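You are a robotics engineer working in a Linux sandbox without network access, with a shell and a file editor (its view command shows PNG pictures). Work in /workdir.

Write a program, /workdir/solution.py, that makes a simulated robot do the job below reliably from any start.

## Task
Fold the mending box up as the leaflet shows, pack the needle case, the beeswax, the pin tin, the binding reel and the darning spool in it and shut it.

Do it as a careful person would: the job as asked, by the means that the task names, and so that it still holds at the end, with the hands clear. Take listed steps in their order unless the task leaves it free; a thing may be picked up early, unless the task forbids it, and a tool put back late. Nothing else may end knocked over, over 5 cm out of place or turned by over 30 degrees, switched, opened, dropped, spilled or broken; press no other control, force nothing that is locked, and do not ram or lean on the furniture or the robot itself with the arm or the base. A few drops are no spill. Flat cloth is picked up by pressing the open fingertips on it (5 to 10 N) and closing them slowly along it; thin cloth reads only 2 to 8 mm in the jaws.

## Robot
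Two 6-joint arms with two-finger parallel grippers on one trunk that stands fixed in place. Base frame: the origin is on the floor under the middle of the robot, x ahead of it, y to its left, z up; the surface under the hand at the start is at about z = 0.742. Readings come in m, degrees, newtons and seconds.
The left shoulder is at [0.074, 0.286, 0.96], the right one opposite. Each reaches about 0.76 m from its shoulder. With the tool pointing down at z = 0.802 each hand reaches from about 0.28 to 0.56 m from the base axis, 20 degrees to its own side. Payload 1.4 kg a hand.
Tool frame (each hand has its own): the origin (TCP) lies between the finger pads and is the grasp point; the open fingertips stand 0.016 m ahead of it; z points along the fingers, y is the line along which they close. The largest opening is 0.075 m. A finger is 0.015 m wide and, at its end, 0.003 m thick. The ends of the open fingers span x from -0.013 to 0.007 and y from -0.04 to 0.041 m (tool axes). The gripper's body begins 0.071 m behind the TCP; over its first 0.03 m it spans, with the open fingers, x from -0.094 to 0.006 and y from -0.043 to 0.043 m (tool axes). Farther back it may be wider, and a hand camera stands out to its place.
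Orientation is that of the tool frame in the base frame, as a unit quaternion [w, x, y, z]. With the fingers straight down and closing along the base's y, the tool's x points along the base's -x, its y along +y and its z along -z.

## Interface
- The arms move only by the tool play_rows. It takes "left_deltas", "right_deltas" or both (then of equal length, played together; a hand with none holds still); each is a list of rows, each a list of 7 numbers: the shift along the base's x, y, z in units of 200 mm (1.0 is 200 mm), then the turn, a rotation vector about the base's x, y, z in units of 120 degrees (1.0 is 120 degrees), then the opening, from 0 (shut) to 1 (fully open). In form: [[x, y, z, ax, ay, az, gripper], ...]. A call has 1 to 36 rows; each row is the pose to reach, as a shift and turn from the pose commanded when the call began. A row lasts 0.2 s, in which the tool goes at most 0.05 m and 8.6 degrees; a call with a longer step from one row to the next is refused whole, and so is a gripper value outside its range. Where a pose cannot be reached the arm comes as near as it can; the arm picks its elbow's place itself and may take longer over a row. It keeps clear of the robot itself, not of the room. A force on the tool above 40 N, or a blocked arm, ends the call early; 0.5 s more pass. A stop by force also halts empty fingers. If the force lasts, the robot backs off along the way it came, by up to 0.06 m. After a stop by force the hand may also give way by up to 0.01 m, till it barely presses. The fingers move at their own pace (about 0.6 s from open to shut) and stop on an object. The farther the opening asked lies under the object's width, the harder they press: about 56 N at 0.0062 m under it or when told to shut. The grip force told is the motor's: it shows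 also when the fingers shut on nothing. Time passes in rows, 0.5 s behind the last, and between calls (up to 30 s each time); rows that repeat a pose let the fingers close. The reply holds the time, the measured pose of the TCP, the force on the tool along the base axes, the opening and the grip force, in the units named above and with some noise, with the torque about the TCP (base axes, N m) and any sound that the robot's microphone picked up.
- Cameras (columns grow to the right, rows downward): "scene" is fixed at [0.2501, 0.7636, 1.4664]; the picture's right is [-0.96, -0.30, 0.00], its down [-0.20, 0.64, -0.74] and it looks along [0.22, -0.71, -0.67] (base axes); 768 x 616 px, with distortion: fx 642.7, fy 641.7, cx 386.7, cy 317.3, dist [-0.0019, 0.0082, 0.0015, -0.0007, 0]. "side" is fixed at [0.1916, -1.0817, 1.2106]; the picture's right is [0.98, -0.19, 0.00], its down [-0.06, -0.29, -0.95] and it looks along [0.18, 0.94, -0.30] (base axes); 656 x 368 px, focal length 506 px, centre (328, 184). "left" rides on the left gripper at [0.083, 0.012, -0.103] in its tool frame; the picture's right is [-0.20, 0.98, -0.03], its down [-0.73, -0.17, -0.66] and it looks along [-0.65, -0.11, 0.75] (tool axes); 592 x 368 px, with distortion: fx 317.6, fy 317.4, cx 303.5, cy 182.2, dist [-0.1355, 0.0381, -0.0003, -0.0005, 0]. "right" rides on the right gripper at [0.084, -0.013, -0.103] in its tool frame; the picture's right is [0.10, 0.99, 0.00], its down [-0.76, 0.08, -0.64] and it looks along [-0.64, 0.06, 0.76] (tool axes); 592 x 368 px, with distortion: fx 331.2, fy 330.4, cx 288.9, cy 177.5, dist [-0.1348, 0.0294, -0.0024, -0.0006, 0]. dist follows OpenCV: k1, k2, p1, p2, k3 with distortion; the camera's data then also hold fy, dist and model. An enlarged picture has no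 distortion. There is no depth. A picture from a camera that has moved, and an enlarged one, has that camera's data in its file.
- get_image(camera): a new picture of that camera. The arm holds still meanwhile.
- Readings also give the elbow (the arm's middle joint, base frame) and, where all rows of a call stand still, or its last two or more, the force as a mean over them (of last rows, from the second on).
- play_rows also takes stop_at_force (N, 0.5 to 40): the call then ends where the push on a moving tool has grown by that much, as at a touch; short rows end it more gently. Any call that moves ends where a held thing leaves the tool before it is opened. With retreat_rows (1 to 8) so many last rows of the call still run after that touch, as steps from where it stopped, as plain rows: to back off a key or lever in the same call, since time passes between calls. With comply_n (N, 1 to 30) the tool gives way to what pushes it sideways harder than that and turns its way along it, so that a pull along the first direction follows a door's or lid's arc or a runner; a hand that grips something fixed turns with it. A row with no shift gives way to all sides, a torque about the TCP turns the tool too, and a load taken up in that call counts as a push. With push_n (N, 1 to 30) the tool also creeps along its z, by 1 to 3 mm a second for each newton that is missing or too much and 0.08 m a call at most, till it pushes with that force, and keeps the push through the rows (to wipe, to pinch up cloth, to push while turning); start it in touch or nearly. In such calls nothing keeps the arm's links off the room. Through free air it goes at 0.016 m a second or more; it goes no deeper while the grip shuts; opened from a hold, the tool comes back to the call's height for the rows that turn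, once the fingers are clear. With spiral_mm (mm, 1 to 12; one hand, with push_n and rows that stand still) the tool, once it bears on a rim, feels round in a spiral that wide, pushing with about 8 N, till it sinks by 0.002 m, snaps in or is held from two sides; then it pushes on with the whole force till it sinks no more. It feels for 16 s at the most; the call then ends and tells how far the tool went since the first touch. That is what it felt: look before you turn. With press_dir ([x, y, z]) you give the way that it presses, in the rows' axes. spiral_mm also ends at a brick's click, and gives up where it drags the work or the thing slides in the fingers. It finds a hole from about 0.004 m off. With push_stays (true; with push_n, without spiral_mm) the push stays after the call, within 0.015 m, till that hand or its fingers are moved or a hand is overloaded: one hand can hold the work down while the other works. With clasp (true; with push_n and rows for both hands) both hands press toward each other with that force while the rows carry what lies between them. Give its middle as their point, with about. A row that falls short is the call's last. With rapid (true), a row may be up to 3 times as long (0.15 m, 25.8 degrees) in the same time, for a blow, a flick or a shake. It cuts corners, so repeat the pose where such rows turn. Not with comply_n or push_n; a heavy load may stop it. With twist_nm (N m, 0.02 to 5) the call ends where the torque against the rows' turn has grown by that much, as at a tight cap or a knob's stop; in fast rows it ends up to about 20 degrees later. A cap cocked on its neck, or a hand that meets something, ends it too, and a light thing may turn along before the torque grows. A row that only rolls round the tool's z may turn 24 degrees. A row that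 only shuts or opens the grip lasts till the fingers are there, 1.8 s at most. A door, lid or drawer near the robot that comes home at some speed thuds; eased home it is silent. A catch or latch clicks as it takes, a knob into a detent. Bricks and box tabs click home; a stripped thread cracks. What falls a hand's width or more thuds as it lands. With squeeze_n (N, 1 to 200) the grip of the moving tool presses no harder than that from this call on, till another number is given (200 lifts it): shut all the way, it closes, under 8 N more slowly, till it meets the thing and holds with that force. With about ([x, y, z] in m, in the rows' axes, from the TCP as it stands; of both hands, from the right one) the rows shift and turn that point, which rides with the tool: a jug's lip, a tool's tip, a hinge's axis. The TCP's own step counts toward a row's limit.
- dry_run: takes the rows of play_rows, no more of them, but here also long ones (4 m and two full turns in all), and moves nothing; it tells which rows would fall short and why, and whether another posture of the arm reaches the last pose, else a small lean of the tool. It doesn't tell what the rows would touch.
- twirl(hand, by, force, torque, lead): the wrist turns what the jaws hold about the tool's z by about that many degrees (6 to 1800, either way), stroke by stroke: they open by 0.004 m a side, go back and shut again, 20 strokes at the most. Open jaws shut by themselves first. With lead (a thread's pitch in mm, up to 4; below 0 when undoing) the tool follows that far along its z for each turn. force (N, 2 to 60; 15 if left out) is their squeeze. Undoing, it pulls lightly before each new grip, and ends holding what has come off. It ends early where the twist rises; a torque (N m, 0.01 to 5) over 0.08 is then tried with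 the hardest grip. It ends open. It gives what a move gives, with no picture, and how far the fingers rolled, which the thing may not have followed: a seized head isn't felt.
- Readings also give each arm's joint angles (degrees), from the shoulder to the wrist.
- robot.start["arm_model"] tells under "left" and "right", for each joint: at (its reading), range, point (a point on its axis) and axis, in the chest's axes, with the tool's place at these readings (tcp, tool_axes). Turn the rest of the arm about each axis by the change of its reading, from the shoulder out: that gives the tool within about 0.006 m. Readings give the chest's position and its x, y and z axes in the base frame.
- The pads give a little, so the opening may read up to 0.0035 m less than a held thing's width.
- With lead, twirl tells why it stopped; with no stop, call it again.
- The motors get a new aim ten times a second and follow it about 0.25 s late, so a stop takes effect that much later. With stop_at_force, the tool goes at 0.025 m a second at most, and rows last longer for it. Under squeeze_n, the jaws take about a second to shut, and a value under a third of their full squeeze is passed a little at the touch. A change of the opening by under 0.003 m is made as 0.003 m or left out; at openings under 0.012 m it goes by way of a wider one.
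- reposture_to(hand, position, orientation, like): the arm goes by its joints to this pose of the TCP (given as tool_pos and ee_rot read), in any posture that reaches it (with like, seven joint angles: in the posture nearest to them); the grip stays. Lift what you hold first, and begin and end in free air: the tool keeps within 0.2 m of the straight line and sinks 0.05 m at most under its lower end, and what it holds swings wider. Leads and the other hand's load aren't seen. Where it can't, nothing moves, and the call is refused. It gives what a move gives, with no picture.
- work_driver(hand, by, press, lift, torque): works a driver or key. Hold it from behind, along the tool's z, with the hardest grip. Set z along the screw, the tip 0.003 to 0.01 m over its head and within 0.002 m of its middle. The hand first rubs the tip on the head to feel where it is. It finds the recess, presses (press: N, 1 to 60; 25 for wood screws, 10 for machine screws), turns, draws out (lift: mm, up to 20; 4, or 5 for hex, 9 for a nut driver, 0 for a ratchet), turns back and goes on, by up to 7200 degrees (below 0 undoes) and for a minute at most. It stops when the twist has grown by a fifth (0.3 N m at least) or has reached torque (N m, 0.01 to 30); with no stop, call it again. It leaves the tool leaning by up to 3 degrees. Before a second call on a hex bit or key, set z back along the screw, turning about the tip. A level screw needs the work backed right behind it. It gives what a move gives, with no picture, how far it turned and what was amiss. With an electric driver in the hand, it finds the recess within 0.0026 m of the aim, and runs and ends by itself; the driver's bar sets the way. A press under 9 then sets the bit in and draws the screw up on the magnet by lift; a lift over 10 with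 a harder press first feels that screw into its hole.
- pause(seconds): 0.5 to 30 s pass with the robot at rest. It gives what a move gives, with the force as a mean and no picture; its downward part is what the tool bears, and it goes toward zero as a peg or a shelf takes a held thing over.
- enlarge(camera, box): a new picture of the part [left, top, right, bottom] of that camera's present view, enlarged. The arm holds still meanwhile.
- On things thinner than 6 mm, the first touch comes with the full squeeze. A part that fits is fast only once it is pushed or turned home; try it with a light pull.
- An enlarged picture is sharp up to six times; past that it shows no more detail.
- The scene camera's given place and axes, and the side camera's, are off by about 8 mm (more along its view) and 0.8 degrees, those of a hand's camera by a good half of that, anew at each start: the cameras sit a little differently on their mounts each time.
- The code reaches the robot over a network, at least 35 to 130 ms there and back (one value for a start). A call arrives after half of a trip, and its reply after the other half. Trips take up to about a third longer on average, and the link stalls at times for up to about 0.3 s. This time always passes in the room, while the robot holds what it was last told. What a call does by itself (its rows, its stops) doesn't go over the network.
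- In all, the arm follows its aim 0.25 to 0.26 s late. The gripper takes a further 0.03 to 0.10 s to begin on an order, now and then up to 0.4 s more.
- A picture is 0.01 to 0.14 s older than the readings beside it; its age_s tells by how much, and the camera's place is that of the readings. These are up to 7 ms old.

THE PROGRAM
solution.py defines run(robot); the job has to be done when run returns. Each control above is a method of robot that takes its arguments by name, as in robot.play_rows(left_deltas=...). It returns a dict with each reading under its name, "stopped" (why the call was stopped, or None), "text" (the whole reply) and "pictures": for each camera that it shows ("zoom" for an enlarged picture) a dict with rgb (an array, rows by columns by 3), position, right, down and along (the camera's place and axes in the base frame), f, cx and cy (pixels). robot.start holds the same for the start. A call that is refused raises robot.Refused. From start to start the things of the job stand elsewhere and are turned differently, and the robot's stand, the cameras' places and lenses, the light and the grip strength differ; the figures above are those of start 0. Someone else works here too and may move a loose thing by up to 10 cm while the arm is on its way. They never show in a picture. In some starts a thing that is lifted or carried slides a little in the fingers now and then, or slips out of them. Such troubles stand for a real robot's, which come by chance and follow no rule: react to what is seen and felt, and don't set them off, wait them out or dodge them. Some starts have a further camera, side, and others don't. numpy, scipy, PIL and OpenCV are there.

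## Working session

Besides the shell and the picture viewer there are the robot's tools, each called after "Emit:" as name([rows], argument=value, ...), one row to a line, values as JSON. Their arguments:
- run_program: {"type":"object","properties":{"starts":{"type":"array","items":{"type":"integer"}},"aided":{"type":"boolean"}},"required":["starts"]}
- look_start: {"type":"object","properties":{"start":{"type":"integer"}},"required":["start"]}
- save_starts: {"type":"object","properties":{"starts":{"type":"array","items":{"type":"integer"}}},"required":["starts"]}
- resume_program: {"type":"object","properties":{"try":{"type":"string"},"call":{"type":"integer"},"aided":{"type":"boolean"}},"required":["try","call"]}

Start 0 reads:
clock: 0.0
left_tool_pos: [0.271, 0.0353, 0.9565]
left_ee_rot: [0.003, 0.001, 1.0, -0.001]
left_contact_force: [0.0, 0.5, 0.0]
left_ft_torque: [0.03, 0.02, 0.0]
left_grip_width: 0.0749
left_grasp_force: 0.0
left_joint angles: [46.1, 20.9, 0.0, 85.0, 73.8, 90.1, 46.0]
left_elbow: [0.139, 0.2172, 1.207]
right_tool_pos: [0.3594, -0.2737, 0.9556]
right_ee_rot: [-0.003, 0.0, 1.0, 0.002]
right_contact_force: [0.7, -0.8, 0.1]
right_ft_torque: [-0.03, -0.01, -0.04]
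right_grip_width: 0.0749
right_grasp_force: 0.0
right_joint angles: [4.3, 16.3, 0.0, 91.4, 72.6, 89.8, 4.3]
right_elbow: [0.154, -0.2931, 1.213]
chest position: [-0.0, -0.0001, 0.9599]
chest axes: [[1.0, -0.0002, 0.0], [0.0002, 1.0, 0.0], [0.0, 0.0, 1.0]]
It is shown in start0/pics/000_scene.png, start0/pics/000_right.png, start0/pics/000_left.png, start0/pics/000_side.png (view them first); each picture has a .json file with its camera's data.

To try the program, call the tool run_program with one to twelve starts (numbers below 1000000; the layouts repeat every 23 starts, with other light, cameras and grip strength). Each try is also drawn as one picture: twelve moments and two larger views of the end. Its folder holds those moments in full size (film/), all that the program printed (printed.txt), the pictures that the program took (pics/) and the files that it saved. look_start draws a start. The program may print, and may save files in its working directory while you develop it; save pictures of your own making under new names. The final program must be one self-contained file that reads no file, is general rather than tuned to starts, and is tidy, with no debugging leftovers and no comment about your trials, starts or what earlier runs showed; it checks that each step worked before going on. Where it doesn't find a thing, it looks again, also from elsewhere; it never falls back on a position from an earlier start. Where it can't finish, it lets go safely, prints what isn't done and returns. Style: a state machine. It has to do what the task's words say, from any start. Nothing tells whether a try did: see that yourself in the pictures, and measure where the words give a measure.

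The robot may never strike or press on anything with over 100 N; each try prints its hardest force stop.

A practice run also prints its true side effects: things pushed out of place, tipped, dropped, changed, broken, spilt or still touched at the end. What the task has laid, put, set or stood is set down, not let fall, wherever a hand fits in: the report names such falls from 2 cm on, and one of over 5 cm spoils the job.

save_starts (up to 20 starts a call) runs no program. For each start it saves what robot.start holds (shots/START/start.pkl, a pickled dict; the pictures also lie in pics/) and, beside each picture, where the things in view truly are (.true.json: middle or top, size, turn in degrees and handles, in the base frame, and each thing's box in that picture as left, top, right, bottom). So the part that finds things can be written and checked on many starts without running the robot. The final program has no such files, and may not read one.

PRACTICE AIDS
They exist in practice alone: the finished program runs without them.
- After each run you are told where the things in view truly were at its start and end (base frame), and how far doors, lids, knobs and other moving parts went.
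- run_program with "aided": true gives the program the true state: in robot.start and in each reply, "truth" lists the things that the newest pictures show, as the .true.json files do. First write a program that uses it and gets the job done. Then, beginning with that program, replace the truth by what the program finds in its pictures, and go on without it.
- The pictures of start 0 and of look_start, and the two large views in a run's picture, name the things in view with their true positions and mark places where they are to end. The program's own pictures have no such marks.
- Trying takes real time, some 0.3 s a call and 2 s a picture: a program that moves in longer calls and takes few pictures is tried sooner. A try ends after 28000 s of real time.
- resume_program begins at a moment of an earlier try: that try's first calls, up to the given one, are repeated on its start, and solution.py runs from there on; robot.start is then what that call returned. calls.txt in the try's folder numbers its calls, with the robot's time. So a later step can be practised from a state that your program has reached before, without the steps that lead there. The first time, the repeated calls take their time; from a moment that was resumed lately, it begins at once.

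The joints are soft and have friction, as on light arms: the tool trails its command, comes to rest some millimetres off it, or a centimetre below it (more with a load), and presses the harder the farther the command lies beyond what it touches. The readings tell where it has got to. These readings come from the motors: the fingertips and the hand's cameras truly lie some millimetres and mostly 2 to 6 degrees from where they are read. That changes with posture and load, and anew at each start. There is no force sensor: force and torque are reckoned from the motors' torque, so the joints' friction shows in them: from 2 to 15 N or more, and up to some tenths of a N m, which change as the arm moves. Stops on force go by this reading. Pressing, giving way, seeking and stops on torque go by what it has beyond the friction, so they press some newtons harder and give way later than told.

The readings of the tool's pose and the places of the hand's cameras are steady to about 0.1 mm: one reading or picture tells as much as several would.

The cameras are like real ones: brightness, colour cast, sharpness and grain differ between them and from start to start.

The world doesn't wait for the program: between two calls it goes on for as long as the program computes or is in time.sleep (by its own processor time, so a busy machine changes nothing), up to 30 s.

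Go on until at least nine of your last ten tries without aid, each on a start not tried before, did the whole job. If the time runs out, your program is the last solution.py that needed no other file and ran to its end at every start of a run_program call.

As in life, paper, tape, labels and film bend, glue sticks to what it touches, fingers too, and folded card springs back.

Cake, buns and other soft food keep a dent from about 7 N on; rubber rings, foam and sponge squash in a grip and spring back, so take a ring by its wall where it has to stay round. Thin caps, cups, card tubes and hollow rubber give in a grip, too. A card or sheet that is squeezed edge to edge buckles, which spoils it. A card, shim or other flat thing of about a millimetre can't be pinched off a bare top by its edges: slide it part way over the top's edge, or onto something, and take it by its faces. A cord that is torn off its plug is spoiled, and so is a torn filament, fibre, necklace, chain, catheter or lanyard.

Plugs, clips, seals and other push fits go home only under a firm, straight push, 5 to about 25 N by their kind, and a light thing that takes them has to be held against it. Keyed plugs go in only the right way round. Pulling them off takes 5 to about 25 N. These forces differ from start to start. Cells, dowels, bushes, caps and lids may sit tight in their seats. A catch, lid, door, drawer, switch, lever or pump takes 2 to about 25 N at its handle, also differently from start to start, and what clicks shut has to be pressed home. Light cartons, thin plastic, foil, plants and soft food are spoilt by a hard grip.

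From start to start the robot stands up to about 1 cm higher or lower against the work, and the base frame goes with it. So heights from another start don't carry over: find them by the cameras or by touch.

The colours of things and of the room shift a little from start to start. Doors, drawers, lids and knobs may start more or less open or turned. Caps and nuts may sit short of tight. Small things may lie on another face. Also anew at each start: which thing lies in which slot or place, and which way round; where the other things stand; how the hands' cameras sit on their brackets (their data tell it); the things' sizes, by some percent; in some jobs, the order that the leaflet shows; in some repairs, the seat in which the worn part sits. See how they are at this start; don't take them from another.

```bash
cd /workdir && ls -laR . | head -50 && cat start0/pics/*.json; nproc; free -g; python3 --version
```

```text
.:
total 16
drwxr-xr-x  4 agent agent 4096 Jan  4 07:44 .
drwxr-xr-x 22 root  root  4096 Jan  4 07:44 ..
drwxr-xr-x  2 agent agent 4096 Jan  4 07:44 pics
drwxr-xr-x  3 agent agent 4096 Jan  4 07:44 start0

./pics:
total 8
drwxr-xr-x 2 agent agent 4096 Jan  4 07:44 .
drwxr-xr-x 4 agent agent 4096 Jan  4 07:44 ..

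./start0:
total 12
drwxr-xr-x 3 agent agent 4096 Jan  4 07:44 .
drwxr-xr-x 4 agent agent 4096 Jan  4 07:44 ..
drwxr-xr-x 2 agent agent 4096 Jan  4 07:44 pics

./start0/pics:
total 1684
drwxr-xr-x 2 agent agent   4096 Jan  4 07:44 .
drwxr-xr-x 3 agent agent   4096 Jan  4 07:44 ..
-rw-r--r-- 1 agent agent    278 Jan  1  1970 000_left.json
-rw-r--r-- 1 agent agent 328111 Jan  1  1970 000_left.png
-rw-r--r-- 1 agent agent    276 Jan  1  1970 000_right.json
-rw-r--r-- 1 agent agent 274125 Jan  1  1970 000_right.png
-rw-r--r-- 1 agent agent    277 Jan  1  1970 000_scene.json
-rw-r--r-- 1 agent agent 686354 Jan  1  1970 000_scene.png
-rw-r--r-- 1 agent agent    199 Jan  1  1970 000_side.json
-rw-r--r-- 1 agent agent 402092 Jan  1  1970 000_side.png
{"position": [0.1882, 0.047, 1.0587], "right": [0.2038, 0.9786, 0.0276], "down": [0.7295, -0.1706, 0.6623], "along": [0.6529, -0.1149, -0.7488], "f": 317.6, "cx": 303.5, "cy": 182.2, "fy": 317.4, "dist": [-0.1355, 0.0381, -0.0003, -0.0005, 0], "model": "radial", "age_s": 0.035}{"position": [0.2755, -0.2872, 1.0578], "right": [-0.0997, 0.995, 0.0001], "down": [0.7645, 0.0765, 0.64], "along": [0.6368, 0.0639, -0.7684], "f": 331.2, "cx": 288.9, "cy": 177.5, "fy": 330.4, "dist": [-0.1348, 0.0294, -0.0024, -0.0006, 0], "model": "radial", "age_s": 0.035}{"position": [0.2501, 0.7636, 1.4664], "right": [-0.9551, -0.2962, 0.0], "down": [-0.1988, 0.641, -0.7414], "along": [0.2196, -0.7081, -0.6711], "f": 642.7, "cx": 386.7, "cy": 317.3, "fy": 641.7, "dist": [-0.0019, 0.0082, 0.0015, -0.0007, 0], "model": "radial", "age_s": 0.035}{"position": [0.1916, -1.0817, 1.2106], "right": [0.9812, -0.1931, 0.0], "down": [-0.0577, -0.2931, -0.9543], "along": [0.1843, 0.9364, -0.2988], "f": 505.5, "cx": 328.0, "cy": 184.0, "age_s": 0.027}2
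               total        used        free      shared  buff/cache   available
Mem:               3           0           3           0           0           3
Swap:              0           0           0
Python 3.13.15
```

View /workdir/start0/pics/000_scene.png

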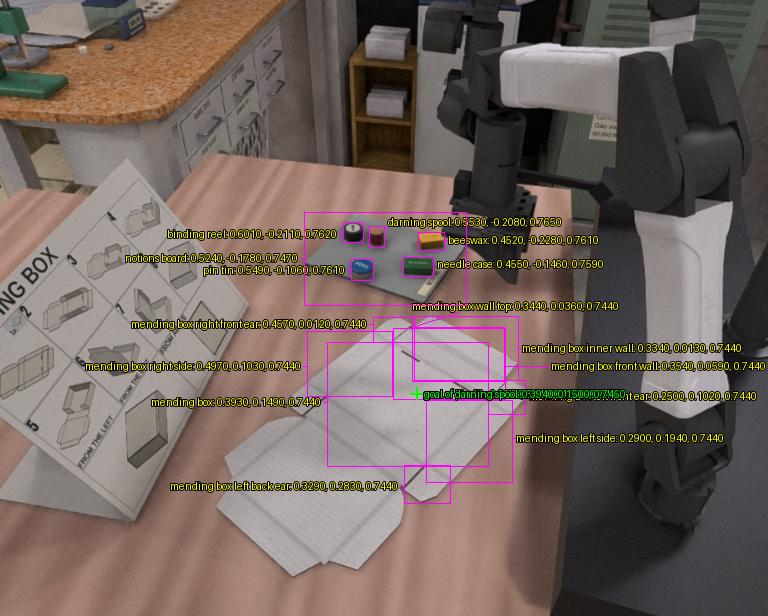

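View /workdir/start0/pics/000_right.png

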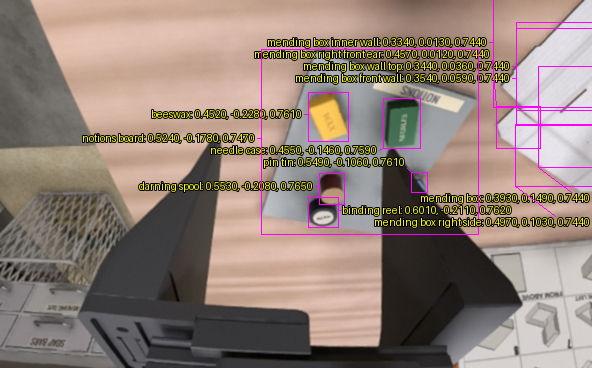

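View /workdir/start0/pics/000_left.png

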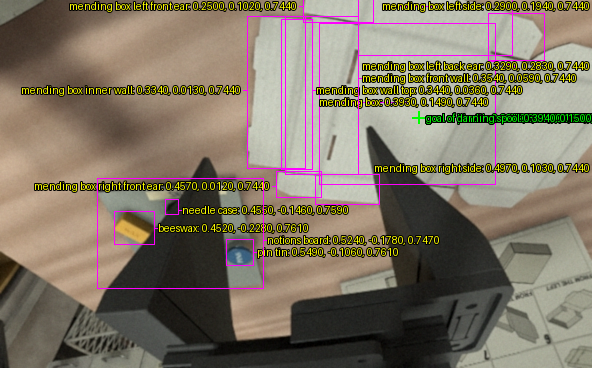

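View /workdir/start0/pics/000_side.png

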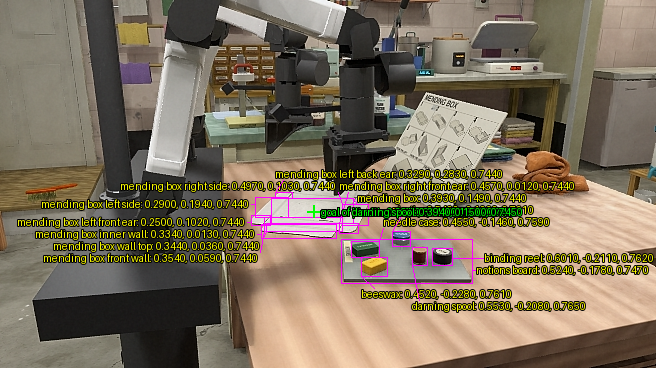

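Emit:
save_starts(starts=[0,1,2,3,4,5,6,7,8,9,10,11])

```text
shots/0: start.pkl, pics/000_scene.true.json, pics/000_right.true.json, pics/000_left.true.json, pics/000_side.true.json
shots/1: start.pkl, pics/000_scene.true.json, pics/000_right.true.json, pics/000_left.true.json, pics/000_side.true.json
shots/2: start.pkl, pics/000_scene.true.json, pics/000_right.true.json, pics/000_left.true.json, pics/000_side.true.json
shots/3: start.pkl, pics/000_scene.true.json, pics/000_right.true.json, pics/000_left.true.json, pics/000_side.true.json
shots/4: start.pkl, pics/000_scene.true.json, pics/000_right.true.json, pics/000_left.true.json, pics/000_side.true.json
shots/5: start.pkl, pics/000_scene.true.json, pics/000_right.true.json, pics/000_left.true.json, pics/000_side.true.json
shots/6: start.pkl, pics/000_scene.true.json, pics/000_right.true.json, pics/000_left.true.json, pics/000_side.true.json
shots/7: start.pkl, pics/000_scene.true.json, pics/000_right.true.json, pics/000_left.true.json, pics/000_side.true.json
shots/8: start.pkl, pics/000_scene.true.json, pics/000_right.true.json, pics/000_left.true.json, pics/000_side.true.json
shots/9: start.pkl, pics/000_scene.true.json, pics/000_right.true.json, pics/000_left.true.json, pics/000_side.true.json
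shots/10: start.pkl, pics/000_scene.true.json, pics/000_right.true.json, pics/000_left.true.json, pics/000_side.true.json
shots/11: start.pkl, pics/000_scene.true.json, pics/000_right.true.json, pics/000_left.true.json, pics/000_side.true.json
```

```bash
cd /workdir && ls shots/0/pics; cat shots/0/pics/000_scene.true.json; python3 -c "
import pickle
d=pickle.load(open('shots/0/start.pkl','rb'))
for k,v in d.items():
    if k=='pictures':
        for c,p in v.items(): print(c,{kk:(vv.shape if hasattr(vv,'shape') and kk=='rgb' else vv) for kk,vv in p.items()})
    else: print(k,':',v)
"; pip list 2>/dev/null
```

```text
000_left.json
000_left.png
000_left.true.json
000_right.json
000_right.png
000_right.true.json
000_scene.json
000_scene.png
000_scene.true.json
000_side.json
000_side.png
000_side.true.json
{"time_s": 0.0, "things": [{"name": "mending box", "centre": [0.393, 0.149, 0.744], "size": [0.183, 0.153, 0.003], "yaw": -24.0, "tilt": 0, "foot_top_z": [0.742, 0.745], "box": [327, 342, 488, 466]}, {"name": "needle case", "centre": [0.455, -0.146, 0.759], "size": [0.051, 0.031, 0.017], "yaw": -168.0, "tilt": 0, "foot_top_z": [0.751, 0.768], "box": [403, 257, 433, 276]}, {"name": "mending box inside", "top": [0.394, 0.15, 0.745], "size": [0.156, 0.116], "yaw": -24.0}, {"name": "beeswax", "centre": [0.452, -0.228, 0.761], "size": [0.046, 0.029, 0.02], "yaw": 29.0, "tilt": 0, "foot_top_z": [0.751, 0.771], "box": [418, 232, 444, 250]}, {"name": "pin tin", "centre": [0.549, -0.106, 0.761], "size": [0.04, 0.04, 0.02], "yaw": 166.0, "tilt": 0, "foot_top_z": [0.751, 0.771], "box": [351, 259, 373, 280]}, {"name": "binding reel", "centre": [0.601, -0.211, 0.762], "size": [0.039, 0.039, 0.021], "yaw": 114.0, "tilt": 0, "foot_top_z": [0.751, 0.772], "box": [343, 222, 363, 242]},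 {"name": "darning spool", "centre": [0.553, -0.208, 0.765], "size": [0.028, 0.028, 0.028], "yaw": -119.0, "tilt": 0, "foot_top_z": [0.751, 0.779], "box": [369, 226, 384, 247]}, {"name": "mending box left front ear", "centre": [0.25, 0.102, 0.744], "handles": [[0.249, 0.079, 0.744]], "moves": "turns", "axis": [-0.92, 0.4, 0.0], "pivot": [0.26, 0.127, 0.744], "now": -0.0, "shut_open": [90.0, 0.0], "box": [488, 380, 525, 414]}, {"name": "mending box inner wall", "centre": [0.334, 0.013, 0.744], "handles": [[0.329, 0.001, 0.744]], "moves": "turns", "axis": [-0.92, 0.4, 0.0], "pivot": [0.343, 0.033, 0.744], "now": 0.0, "shut_open": [90.0, 0.0], "box": [414, 316, 518, 380]}, {"name": "mending box wall top", "centre": [0.344, 0.036, 0.744], "moves": "turns", "axis": [-0.92, 0.4, 0.0], "pivot": [0.345, 0.039, 0.744], "now": -0.0, "shut_open": [90.0, 0.0], "box": [412, 327, 504, 381]}, {"name": "mending box front wall", "centre": [0.354, 0.059, 0.744], "moves": "turns", "axis": [-0.92, 0.4, 0.0], "pivot": [0.363, 0.079, 0.744], "now": -0.0, "shut_open": [90.0, 0.0], "box": [393, 328, 505, 399]}, {"name": "mending box left side", "centre": [0.29, 0.194, 0.744], "moves": "turns", "axis": [0.4, 0.92, 0.0], "pivot": [0.309, 0.185, 0.744], "now": 0.0, "shut_open": [90.0, 0.0], "box": [426, 400, 512, 482]}, {"name": "mending box right front ear", "centre": [0.457, 0.012, 0.744], "handles": [[0.445, -0.006, 0.744]], "moves": "turns", "axis": [-0.92, 0.4, 0.0], "pivot": [0.468, 0.036, 0.744], "now": -0.0, "shut_open": [90.0, 0.0], "box": [373, 317, 412, 342]}, {"name": "notions board", "centre": [0.524, -0.178, 0.747], "size": [0.19, 0.244, 0.009], "yaw": -101.0, "tilt": 0, "foot_top_z": [0.742, 0.751], "box": [304, 212, 466, 305]}, {"name": "mending box right side", "centre": [0.497, 0.103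, 0.744], "moves": "turns", "axis": [-0.4, -0.92, 0.0], "pivot": [0.477, 0.112, 0.744], "now": 0.0, "shut_open": [90.0, 0.0], "box": [307, 331, 392, 396]}, {"name": "mending box left back ear", "centre": [0.329, 0.283, 0.744], "handles": [[0.344, 0.296, 0.744]], "moves": "turns", "axis": [0.92, -0.4, 0.0], "pivot": [0.318, 0.261, 0.744], "now": 0.0, "shut_open": [90.0, 0.0], "box": [404, 465, 450, 503]}]}stopped : None
text : clock: 0.0
left_tool_pos: [0.271, 0.0353, 0.9565]
left_ee_rot: [0.003, 0.001, 1.0, -0.001]
left_contact_force: [0.0, 0.5, 0.0]
left_ft_torque: [0.03, 0.02, 0.0]
left_grip_width: 0.0749
left_grasp_force: 0.0
left_joint angles: [46.1, 20.9, 0.0, 85.0, 73.8, 90.1, 46.0]
left_elbow: [0.139, 0.2172, 1.207]
right_tool_pos: [0.3594, -0.2737, 0.9556]
right_ee_rot: [-0.003, 0.0, 1.0, 0.002]
right_contact_force: [0.7, -0.8, 0.1]
right_ft_torque: [-0.03, -0.01, -0.04]
right_grip_width: 0.0749
right_grasp_force: 0.0
right_joint angles: [4.3, 16.3, 0.0, 91.4, 72.6, 89.8, 4.3]
right_elbow: [0.154, -0.2931, 1.213]
chest position: [-0.0, -0.0001, 0.9599]
chest axes: [[1.0, -0.0002, 0.0], [0.0002, 1.0, 0.0], [0.0, 0.0, 1.0]]
clock : 0.0
left_tool_pos : [0.271, 0.0353, 0.9565]
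left_ee_rot : [0.003, 0.001, 1.0, -0.001]
left_contact_force : [0.0, 0.5, 0.0]
left_ft_torque : [0.03, 0.02, 0.0]
left_grip_width : 0.0749
left_grasp_force : 0.0
left_joint angles : [46.1, 20.9, 0.0, 85.0, 73.8, 90.1, 46.0]
left_elbow : [0.139, 0.2172, 1.207]
right_tool_pos : [0.3594, -0.2737, 0.9556]
right_ee_rot : [-0.003, 0.0, 1.0, 0.002]
right_contact_force : [0.7, -0.8, 0.1]
right_ft_torque : [-0.03, -0.01, -0.04]
right_grip_width : 0.0749
right_grasp_force : 0.0
right_joint angles : [4.3, 16.3, 0.0, 91.4, 72.6, 89.8, 4.3]
right_elbow : [0.154, -0.2931, 1.213]
chest position : [-0.0, -0.0001, 0.9599]
chest axes : [[1.0, -0.0002, 0.0], [0.0002, 1.0, 0.0], [0.0, 0.0, 1.0]]
scene {'position': array([0.2501, 0.7636, 1.4664]), 'right': array([-0.9551, -0.2962,  0.    ]), 'down': array([-0.1988,  0.641 , -0.7414]), 'along': array([ 0.2196, -0.7081, -0.6711]), 'f': 642.7, 'cx': 386.7, 'cy': 317.3, 'fy': 641.7, 'dist': array([-0.0019,  0.0082,  0.0015, -0.0007,  0.    ]), 'model': 'radial', 'age_s': 0.035, 'rgb': (616, 768, 3)}
right {'position': array([ 0.2755, -0.2872,  1.0578]), 'right': array([-9.97e-02,  9.95e-01,  1.00e-04]), 'down': array([0.7645, 0.0765, 0.64  ]), 'along': array([ 0.6368,  0.0639, -0.7684]), 'f': 331.2, 'cx': 288.9, 'cy': 177.5, 'fy': 330.4, 'dist': array([-0.1348,  0.0294, -0.0024, -0.0006,  0.    ]), 'model': 'radial', 'age_s': 0.035, 'rgb': (368, 592, 3)}
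left {'position': array([0.1882, 0.047 , 1.0587]), 'right': array([0.2038, 0.9786, 0.0276]), 'down': array([ 0.7295, -0.1706,  0.6623]), 'along': array([ 0.6529, -0.1149, -0.7488]), 'f': 317.6, 'cx': 303.5, 'cy': 182.2, 'fy': 317.4, 'dist': array([-0.1355,  0.0381, -0.0003, -0.0005,  0.    ]), 'model': 'radial', 'age_s': 0.035, 'rgb': (368, 592, 3)}
side {'position': array([ 0.1916, -1.0817,  1.2106]), 'right': array([ 0.9812, -0.1931,  0.    ]), 'down': array([-0.0577, -0.2931, -0.9543]), 'along': array([ 0.1843,  0.9364, -0.2988]), 'f': 505.5, 'cx': 328.0, 'cy': 184.0, 'age_s': 0.027, 'rgb': (368, 656, 3)}
arm_model : {'left': {'at': [46.15, 20.95, 0.01, 84.97, 73.83, 90.14, 46.02], 'range': [[-148.0, 173.0], [-88.0, 118.0], [0.0, 0.0], [2.0, 175.0], [-88.0, 88.0], [2.0, 178.0], [-118.0, 118.0]], 'point': [[0.06, 0.3, -0.0409], [0.0738, 0.2856, 0.0], [0.0738, 0.2856, 0.0], [0.1392, 0.2175, 0.2466], [0.3139, 0.0357, 0.2371], [0.3415, 0.007, 0.1632], [0.3143, 0.0355, 0.1278]], 'axis': [[0.0, 0.0, -1.0], [0.7211, 0.6928, 0.0], [0.0, 0.0, 0.0], [0.7211, 0.6928, 0.0], [0.7211, 0.6928, 0.0], [0.6928, -0.7211, 0.0044], [-0.0048, 0.0015, 1.0]], 'slides': [False, False, False, False, False, False, False], 'tcp': [0.2709, 0.0354, -0.0034], 'tool_axes': [[-1.0, 0.0022, -0.0048], [0.0023, 1.0, -0.0015], [0.0048, -0.0015, -1.0]]}, 'right': {'at': [4.27, 16.34, 0.0, 91.44, 72.55, 89.78, 4.3], 'range': [[-148.0, 173.0], [-88.0, 118.0], [0.0, 0.0], [2.0, 175.0], [-88.0, 88.0], [2.0, 178.0], [-118.0, 118.0]], 'point': [[0.06, -0.3, -0.0409], [0.0799, -0.2985, 0.0], [0.0799, -0.2985, 0.0], [0.154, -0.293, 0.2533], [0.4049, -0.2742, 0.2357], [0.4439, -0.2713, 0.1614], [0.4043, -0.2741, 0.1264]], 'axis': [[0.0, 0.0, 1.0], [-0.0745, 0.9972, 0.0], [0.0, 0.0, 0.0], [-0.0745, 0.9972, 0.0], [-0.0745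, 0.9972, 0.0], [-0.9972, -0.0745, 0.0058], [-0.0061, 0.0034, -1.0]], 'slides': [False, False, False, False, False, False, False], 'tcp': [0.3595, -0.2737, -0.0044], 'tool_axes': [[-1.0, 0.0005, 0.0061], [0.0005, 1.0, 0.0034], [-0.0061, 0.0034, -1.0]]}}
```

```bash
cd /workdir && python3 -c "
from PIL import Image
ims=[Image.open(f'shots/{i}/pics/000_scene.png') for i in range(12)]
print([i.size for i in ims])
W=Image.new('RGB',(4*512,3*410))
for i,im in enumerate(ims):
    im=im.copy(); im.thumbnail((512,410)); W.paste(im,((i%4)*512,(i//4)*410))
W.save('pics/m.png')
"
```

```text
[(768, 616), (768, 616), (768, 616), (768, 616), (768, 616), (768, 616), (768, 616), (768, 616), (768, 616), (768, 616), (768, 616), (768, 616)]
```

View /workdir/pics/m.png

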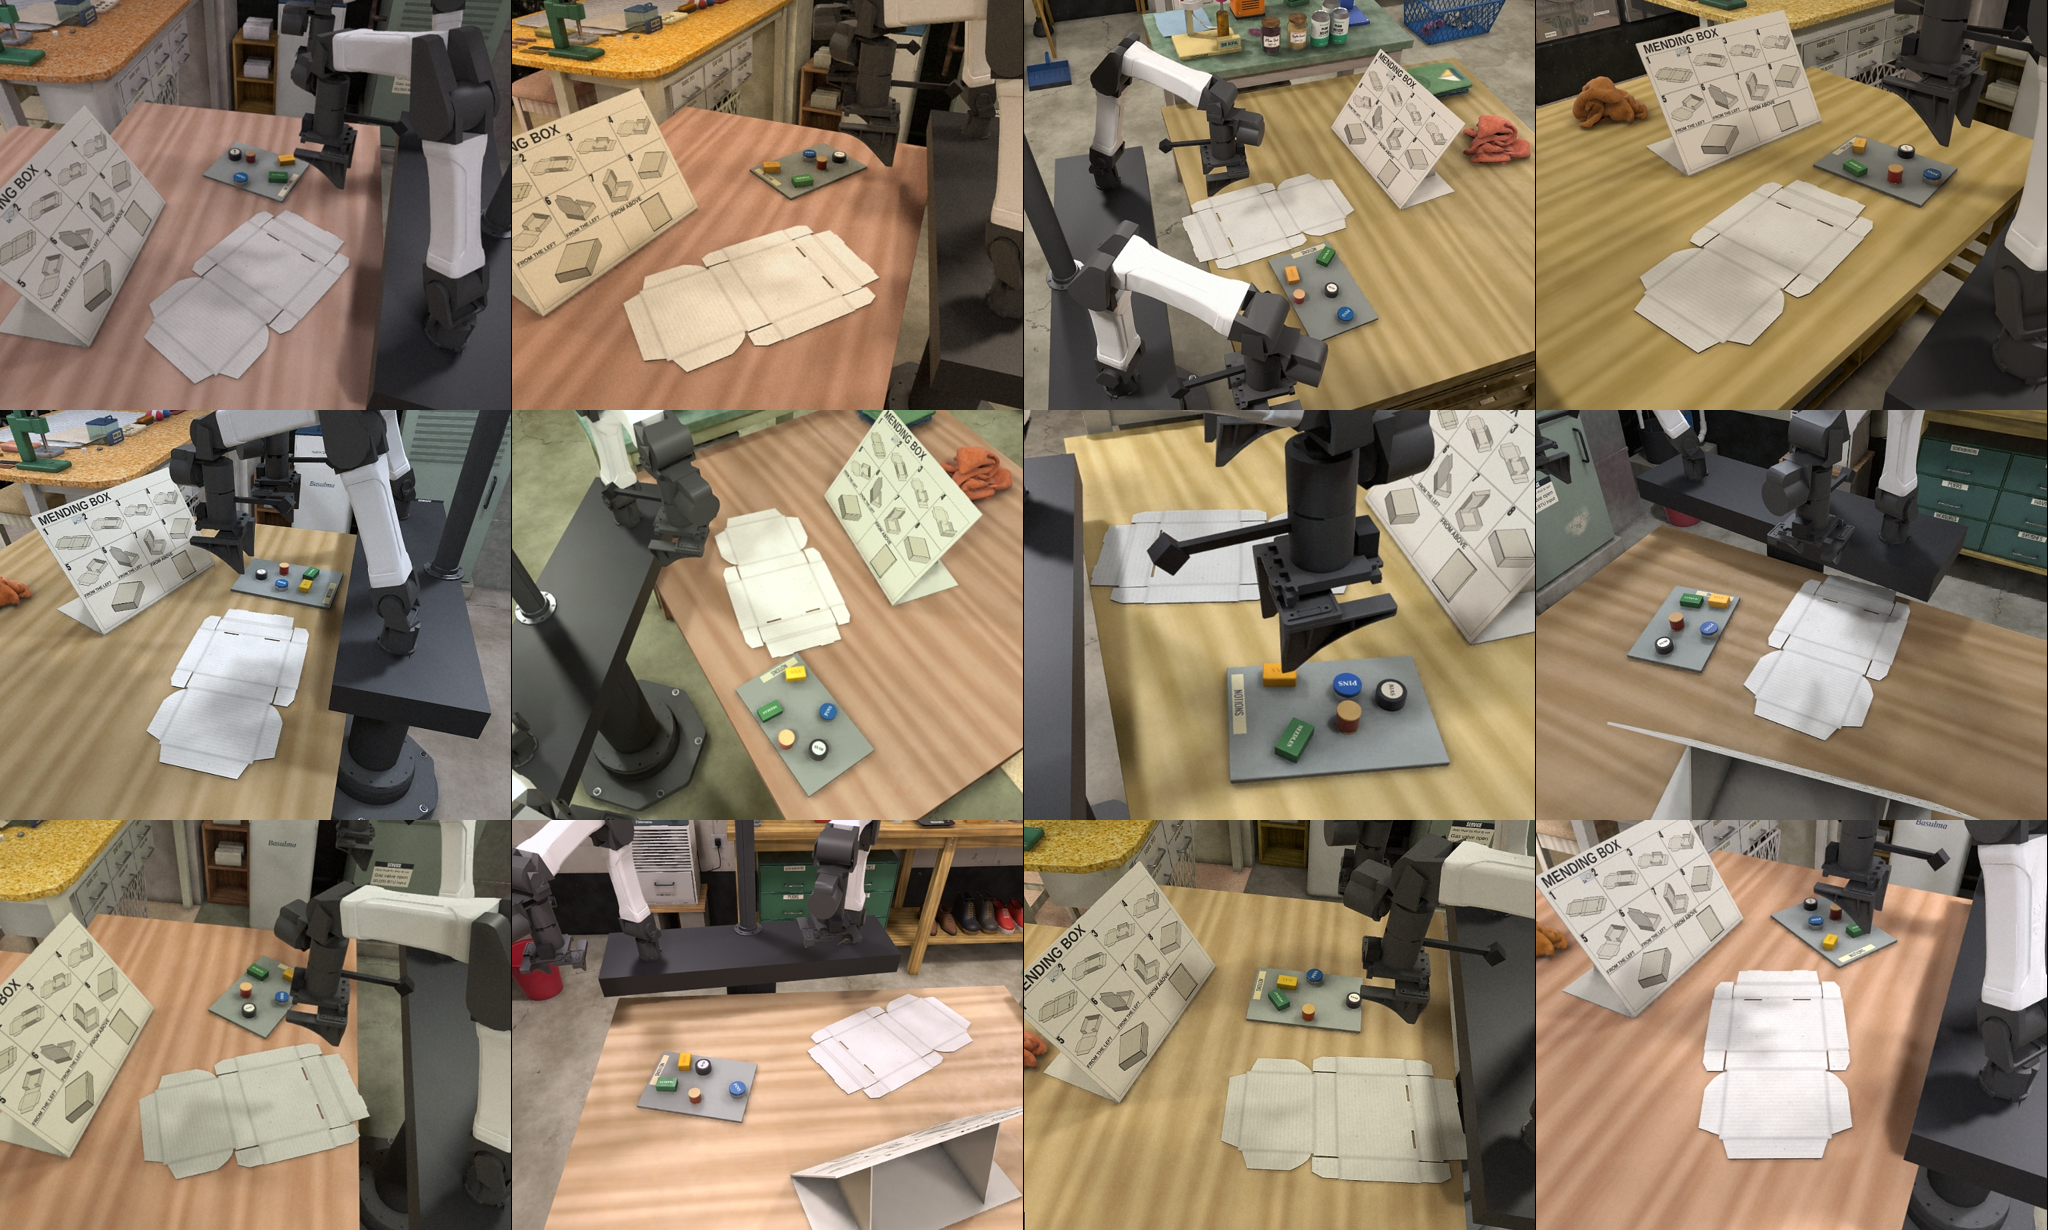

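Emit:
save_starts(starts=[12,13,14,15,16,17,18,19,20,21,22])

```text
shots/12: start.pkl, pics/000_scene.true.json, pics/000_right.true.json, pics/000_left.true.json, pics/000_side.true.json
shots/13: start.pkl, pics/000_scene.true.json, pics/000_right.true.json, pics/000_left.true.json, pics/000_side.true.json
shots/14: start.pkl, pics/000_scene.true.json, pics/000_right.true.json, pics/000_left.true.json, pics/000_side.true.json
shots/15: start.pkl, pics/000_scene.true.json, pics/000_right.true.json, pics/000_left.true.json, pics/000_side.true.json
shots/16: start.pkl, pics/000_scene.true.json, pics/000_right.true.json, pics/000_left.true.json, pics/000_side.true.json
shots/17: start.pkl, pics/000_scene.true.json, pics/000_right.true.json, pics/000_left.true.json, pics/000_side.true.json
shots/18: start.pkl, pics/000_scene.true.json, pics/000_right.true.json, pics/000_left.true.json, pics/000_side.true.json
shots/19: start.pkl, pics/000_scene.true.json, pics/000_right.true.json, pics/000_left.true.json, pics/000_side.true.json
shots/20: start.pkl, pics/000_scene.true.json, pics/000_right.true.json, pics/000_left.true.json, pics/000_side.true.json
shots/21: start.pkl, pics/000_scene.true.json, pics/000_right.true.json, pics/000_left.true.json, pics/000_side.true.json
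shots/22: start.pkl, pics/000_scene.true.json, pics/000_right.true.json, pics/000_left.true.json, pics/000_side.true.json
```

```bash
cd /workdir && cat > solution.py <<'E'
import json
def run(robot):
    print(json.dumps(robot.start.get('truth')))
    print([m for m in dir(robot) if not m.startswith('_')])
    for box in ([150,10,440,250],[150,60,290,170],[265,25,415,145],[170,110,310,220],[280,85,430,205],[140,260,520,540],[300,260,520,440],[140,360,380,540]):
        r=robot.enlarge(camera='scene',box=box)
        print(r['text'])
        print({k:(v.shape if k=='rgb' else v) for k,v in r['pictures']['zoom'].items()})
E
```

```text
(no output)
```

Emit:
run_program(starts=[3], aided=true)

```text
start 3: the program ran to its end; ended at 1 s after 8 calls; force stops 0; side effects: none; picture: runs/003_start3/film.png
truly, at the start (base frame, m): mending box middle [0.521, 0.168, 0.736], turned 2.0 degrees; needle case middle [0.527, -0.095, 0.752], turned 167.0 degrees; mending box inside top [0.521, 0.17, 0.737], turned 2.0 degrees; beeswax middle [0.573, -0.188, 0.754], turned -68.0 degrees; pin tin middle [0.375, -0.163, 0.754], turned -6.0 degrees; binding reel middle [0.472, -0.232, 0.753], turned 135.0 degrees; darning spool middle [0.439, -0.115, 0.759], turned -66.0 degrees; notions board middle [0.486, -0.16, 0.739], turned 91.0 degrees; mending box left front ear middle [0.412, 0.063, 0.736], turned to -0.0 degrees (shut 90.0, open 0.0); mending box left side middle [0.407, 0.164, 0.736], turned to 0.0 degrees (shut 90.0, open 0.0); mending box inner wall middle [0.526, 0.021, 0.736], turned to 0.0 degrees (shut 90.0, open 0.0); mending box wall top middle [0.526, 0.045, 0.736], turned to -0.0 degrees (shut 90.0, open 0.0); mending box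 left back ear middle [0.404, 0.261, 0.736], turned to 0.0 degrees (shut 90.0, open 0.0); mending box front wall middle [0.525, 0.07, 0.736], turned to -0.0 degrees (shut 90.0, open 0.0); mending box left lid wing middle [0.41, 0.358, 0.736], turned to 0.0 degrees (shut 90.0, open 0.0); mending box back wall middle [0.517, 0.266, 0.736], turned to -0.0 degrees (shut 90.0, open 0.0)
truly, at the end (base frame, m): mending box middle [0.521, 0.168, 0.736], turned 2.0 degrees; needle case middle [0.527, -0.095, 0.752], turned 167.0 degrees; mending box inside top [0.521, 0.17, 0.737], turned 2.0 degrees; beeswax middle [0.573, -0.188, 0.754], turned -68.0 degrees; pin tin middle [0.375, -0.163, 0.754], turned -6.0 degrees; binding reel middle [0.472, -0.232, 0.753], turned 135.0 degrees; darning spool middle [0.439, -0.115, 0.759], turned -66.0 degrees; notions board middle [0.486, -0.16, 0.739], turned 91.0 degrees; mending box left front ear middle [0.412, 0.063, 0.736], turned to -0.0 degrees (shut 90.0, open 0.0); mending box left side middle [0.407, 0.164, 0.736], turned to 0.0 degrees (shut 90.0, open 0.0); mending box inner wall middle [0.526, 0.021, 0.736], turned to 0.0 degrees (shut 90.0, open 0.0); mending box wall top middle [0.526, 0.045, 0.736], turned to -0.0 degrees (shut 90.0, open 0.0); mending box left back ear middle [0.404, 0.261, 0.736], turned to 0.0 degrees (shut 90.0, open 0.0); mending box front wall middle [0.525, 0.07, 0.736], turned to -0.0 degrees (shut 90.0, open 0.0); mending box left lid wing middle [0.41, 0.358, 0.736], turned to 0.0 degrees (shut 90.0, open 0.0); mending box back wall middle [0.517, 0.266, 0.736], turned to -0.0 degrees (shut 90.0, open 0.0)
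truly, parts that move: mending box left front ear turns from 90 (shut) to 0 (open) degrees: -0 at the start, -0 to -0 on the way, -0 at the end; mending box left side turns from 90 (shut) to 0 (open) degrees: 0 at the start, 0 to 0 on the way, 0 at the end; mending box inner wall turns from 90 (shut) to 0 (open) degrees: 0 at the start, 0 to 0 on the way, 0 at the end; mending box wall top turns from 90 (shut) to 0 (open) degrees: -0 at the start, -0 to -0 on the way, -0 at the end; mending box left back ear turns from 90 (shut) to 0 (open) degrees: 0 at the start, 0 to 0 on the way, 0 at the end; mending box front wall turns from 90 (shut) to 0 (open) degrees: -0 at the start, -0 to -0 on the way, -0 at the end; mending box left lid wing turns from 90 (shut) to 0 (open) degrees: 0 at the start, 0 to 0 on the way, 0 at the end; mending box back wall turns from 90 (shut) to 0 (open) degrees: -0 at the start, -0 to -0 on the way, -0 at the end
245, 0.736], "now": -0.0, "shut_open": [90.0, 0.0]}]
['Refused', 'start']
2.54 times; it has an f, cx and cy of its own
{'position': array([0.0353, 0.7487, 1.327 ]), 'right': array([-0.7807, -0.6249,  0.    ]), 'down': array([-0.3459,  0.4321, -0.8328]), 'along': array([ 0.5205, -0.6502, -0.5535]), 'f': 1917.0, 'cx': 616.1, 'cy': 744.5, 'age_s': 0.109, 'rgb': (614, 768, 3)}
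5.43 times; it has an f, cx and cy of its own
{'position': array([0.0353, 0.7487, 1.327 ]), 'right': array([-0.7807, -0.6249,  0.    ]), 'down': array([-0.3459,  0.4321, -0.8328]), 'along': array([ 0.5205, -0.6502, -0.5535]), 'f': 4101.8, 'cx': 1288.2, 'cy': 1322.8, 'age_s': 0.116, 'rgb': (614, 768, 3)}
5.08 times; it has an f, cx and cy of its own
{'position': array([0.0353, 0.7487, 1.327 ]), 'right': array([-0.7807, -0.6249,  0.    ]), 'down': array([-0.3459,  0.4321, -0.8328]), 'along': array([ 0.5205, -0.6502, -0.5535]), 'f': 3835.4, 'cx': 617.2, 'cy': 1408.6, 'age_s': 0.103, 'rgb': (614, 768, 3)}
5.45 times; it has an f, cx and cy of its own
{'position': array([0.0353, 0.7487, 1.327 ]), 'right': array([-0.7807, -0.6249,  0.    ]), 'down': array([-0.3459,  0.4321, -0.8328]), 'along': array([ 0.5205, -0.6502, -0.5535]), 'f': 4113.8, 'cx': 1180.3, 'cy': 1051.5, 'age_s': 0.123, 'rgb': (614, 768, 3)}
5.10 times; it has an f, cx and cy of its own
{'position': array([0.0353, 0.7487, 1.327 ]), 'right': array([-0.7807, -0.6249,  0.    ]), 'down': array([-0.3459,  0.4321, -0.8328]), 'along': array([ 0.5205, -0.6502, -0.5535]), 'f': 3848.7, 'cx': 540.7, 'cy': 1105.0, 'age_s': 0.1, 'rgb': (614, 768, 3)}
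2.01 times; it has an f, cx and cy of its own
{'position': array([0.0353, 0.7487, 1.327 ]), 'right': array([-0.7807, -0.6249,  0.    ]), 'down': array([-0.3459,  0.4321, -0.8328]), 'along': array([ 0.5205, -0.6502, -0.5535]), 'f': 1517.6, 'cx': 497.0, 'cy': 107.5, 'age_s': 0.11, 'rgb': (614, 768, 3)}
3.41 times; it has an f, cx and cy of its own
{'position': array([0.0353, 0.7487, 1.327 ]), 'right': array([-0.7807, -0.6249,  0.    ]), 'down': array([-0.3459,  0.4321, -0.8328]), 'along': array([ 0.5205, -0.6502, -0.5535]), 'f': 2576.5, 'cx': 300.7, 'cy': 140.7, 'age_s': 0.11, 'rgb': (614, 768, 3)}
3.18 times; it has an f, cx and cy of its own
{'position': array([0.0353, 0.7487, 1.327 ]), 'right': array([-0.7807, -0.6249,  0.    ]), 'down': array([-0.3459,  0.4321, -0.8328]), 'along': array([ 0.5205, -0.6502, -0.5535]), 'f': 2398.8, 'cx': 785.7, 'cy': -167.5, 'age_s': 0.12, 'rgb': (614, 768, 3)}
```

```bash
cd /workdir && ls -R runs/003_start3; cat runs/003_start3/calls.txt; python3 -c "
from PIL import Image
import glob
fs=sorted(glob.glob('runs/003_start3/pics/*zoom*.png'))
print(fs)
W=Image.new('RGB',(768*2,614*2))
for i,f in enumerate(fs[1:5]):
    W.paste(Image.open(f),((i%2)*768,(i//2)*614))
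W.save('pics/m.png')
W=Image.new('RGB',(768*2,614*2))
for i,f in enumerate([fs[0]]+fs[5:]):
    W.paste(Image.open(f),((i%2)*768,(i//2)*614))
W.save('pics/m2.png')
"
```

```text
runs/003_start3:
calls.txt
film
film.png
pics
printed.txt
solution.py

runs/003_start3/film:
00_0s.png
01_0s.png
02_0s.png
03_0s.png
04_0s.png
05_0s.png
06_1s.png
07_1s.png
08_1s.png
09_1s.png
10_1s.png
11_1s.png

runs/003_start3/pics:
000_left.json
000_left.png
000_right.json
000_right.png
000_scene.json
000_scene.png
000_side.json
000_side.png
001_zoom.json
001_zoom.png
002_zoom.json
002_zoom.png
003_zoom.json
003_zoom.png
004_zoom.json
004_zoom.png
005_zoom.json
005_zoom.png
006_zoom.json
006_zoom.png
007_zoom.json
007_zoom.png
008_zoom.json
008_zoom.png
1 0.1 s enlarge
2 0.2 s enlarge
3 0.4 s enlarge
4 0.5 s enlarge
5 0.6 s enlarge
6 0.7 s enlarge
7 0.8 s enlarge
8 0.9 s enlarge
['runs/003_start3/pics/001_zoom.png', 'runs/003_start3/pics/002_zoom.png', 'runs/003_start3/pics/003_zoom.png', 'runs/003_start3/pics/004_zoom.png', 'runs/003_start3/pics/005_zoom.png', 'runs/003_start3/pics/006_zoom.png', 'runs/003_start3/pics/007_zoom.png', 'runs/003_start3/pics/008_zoom.png']
```

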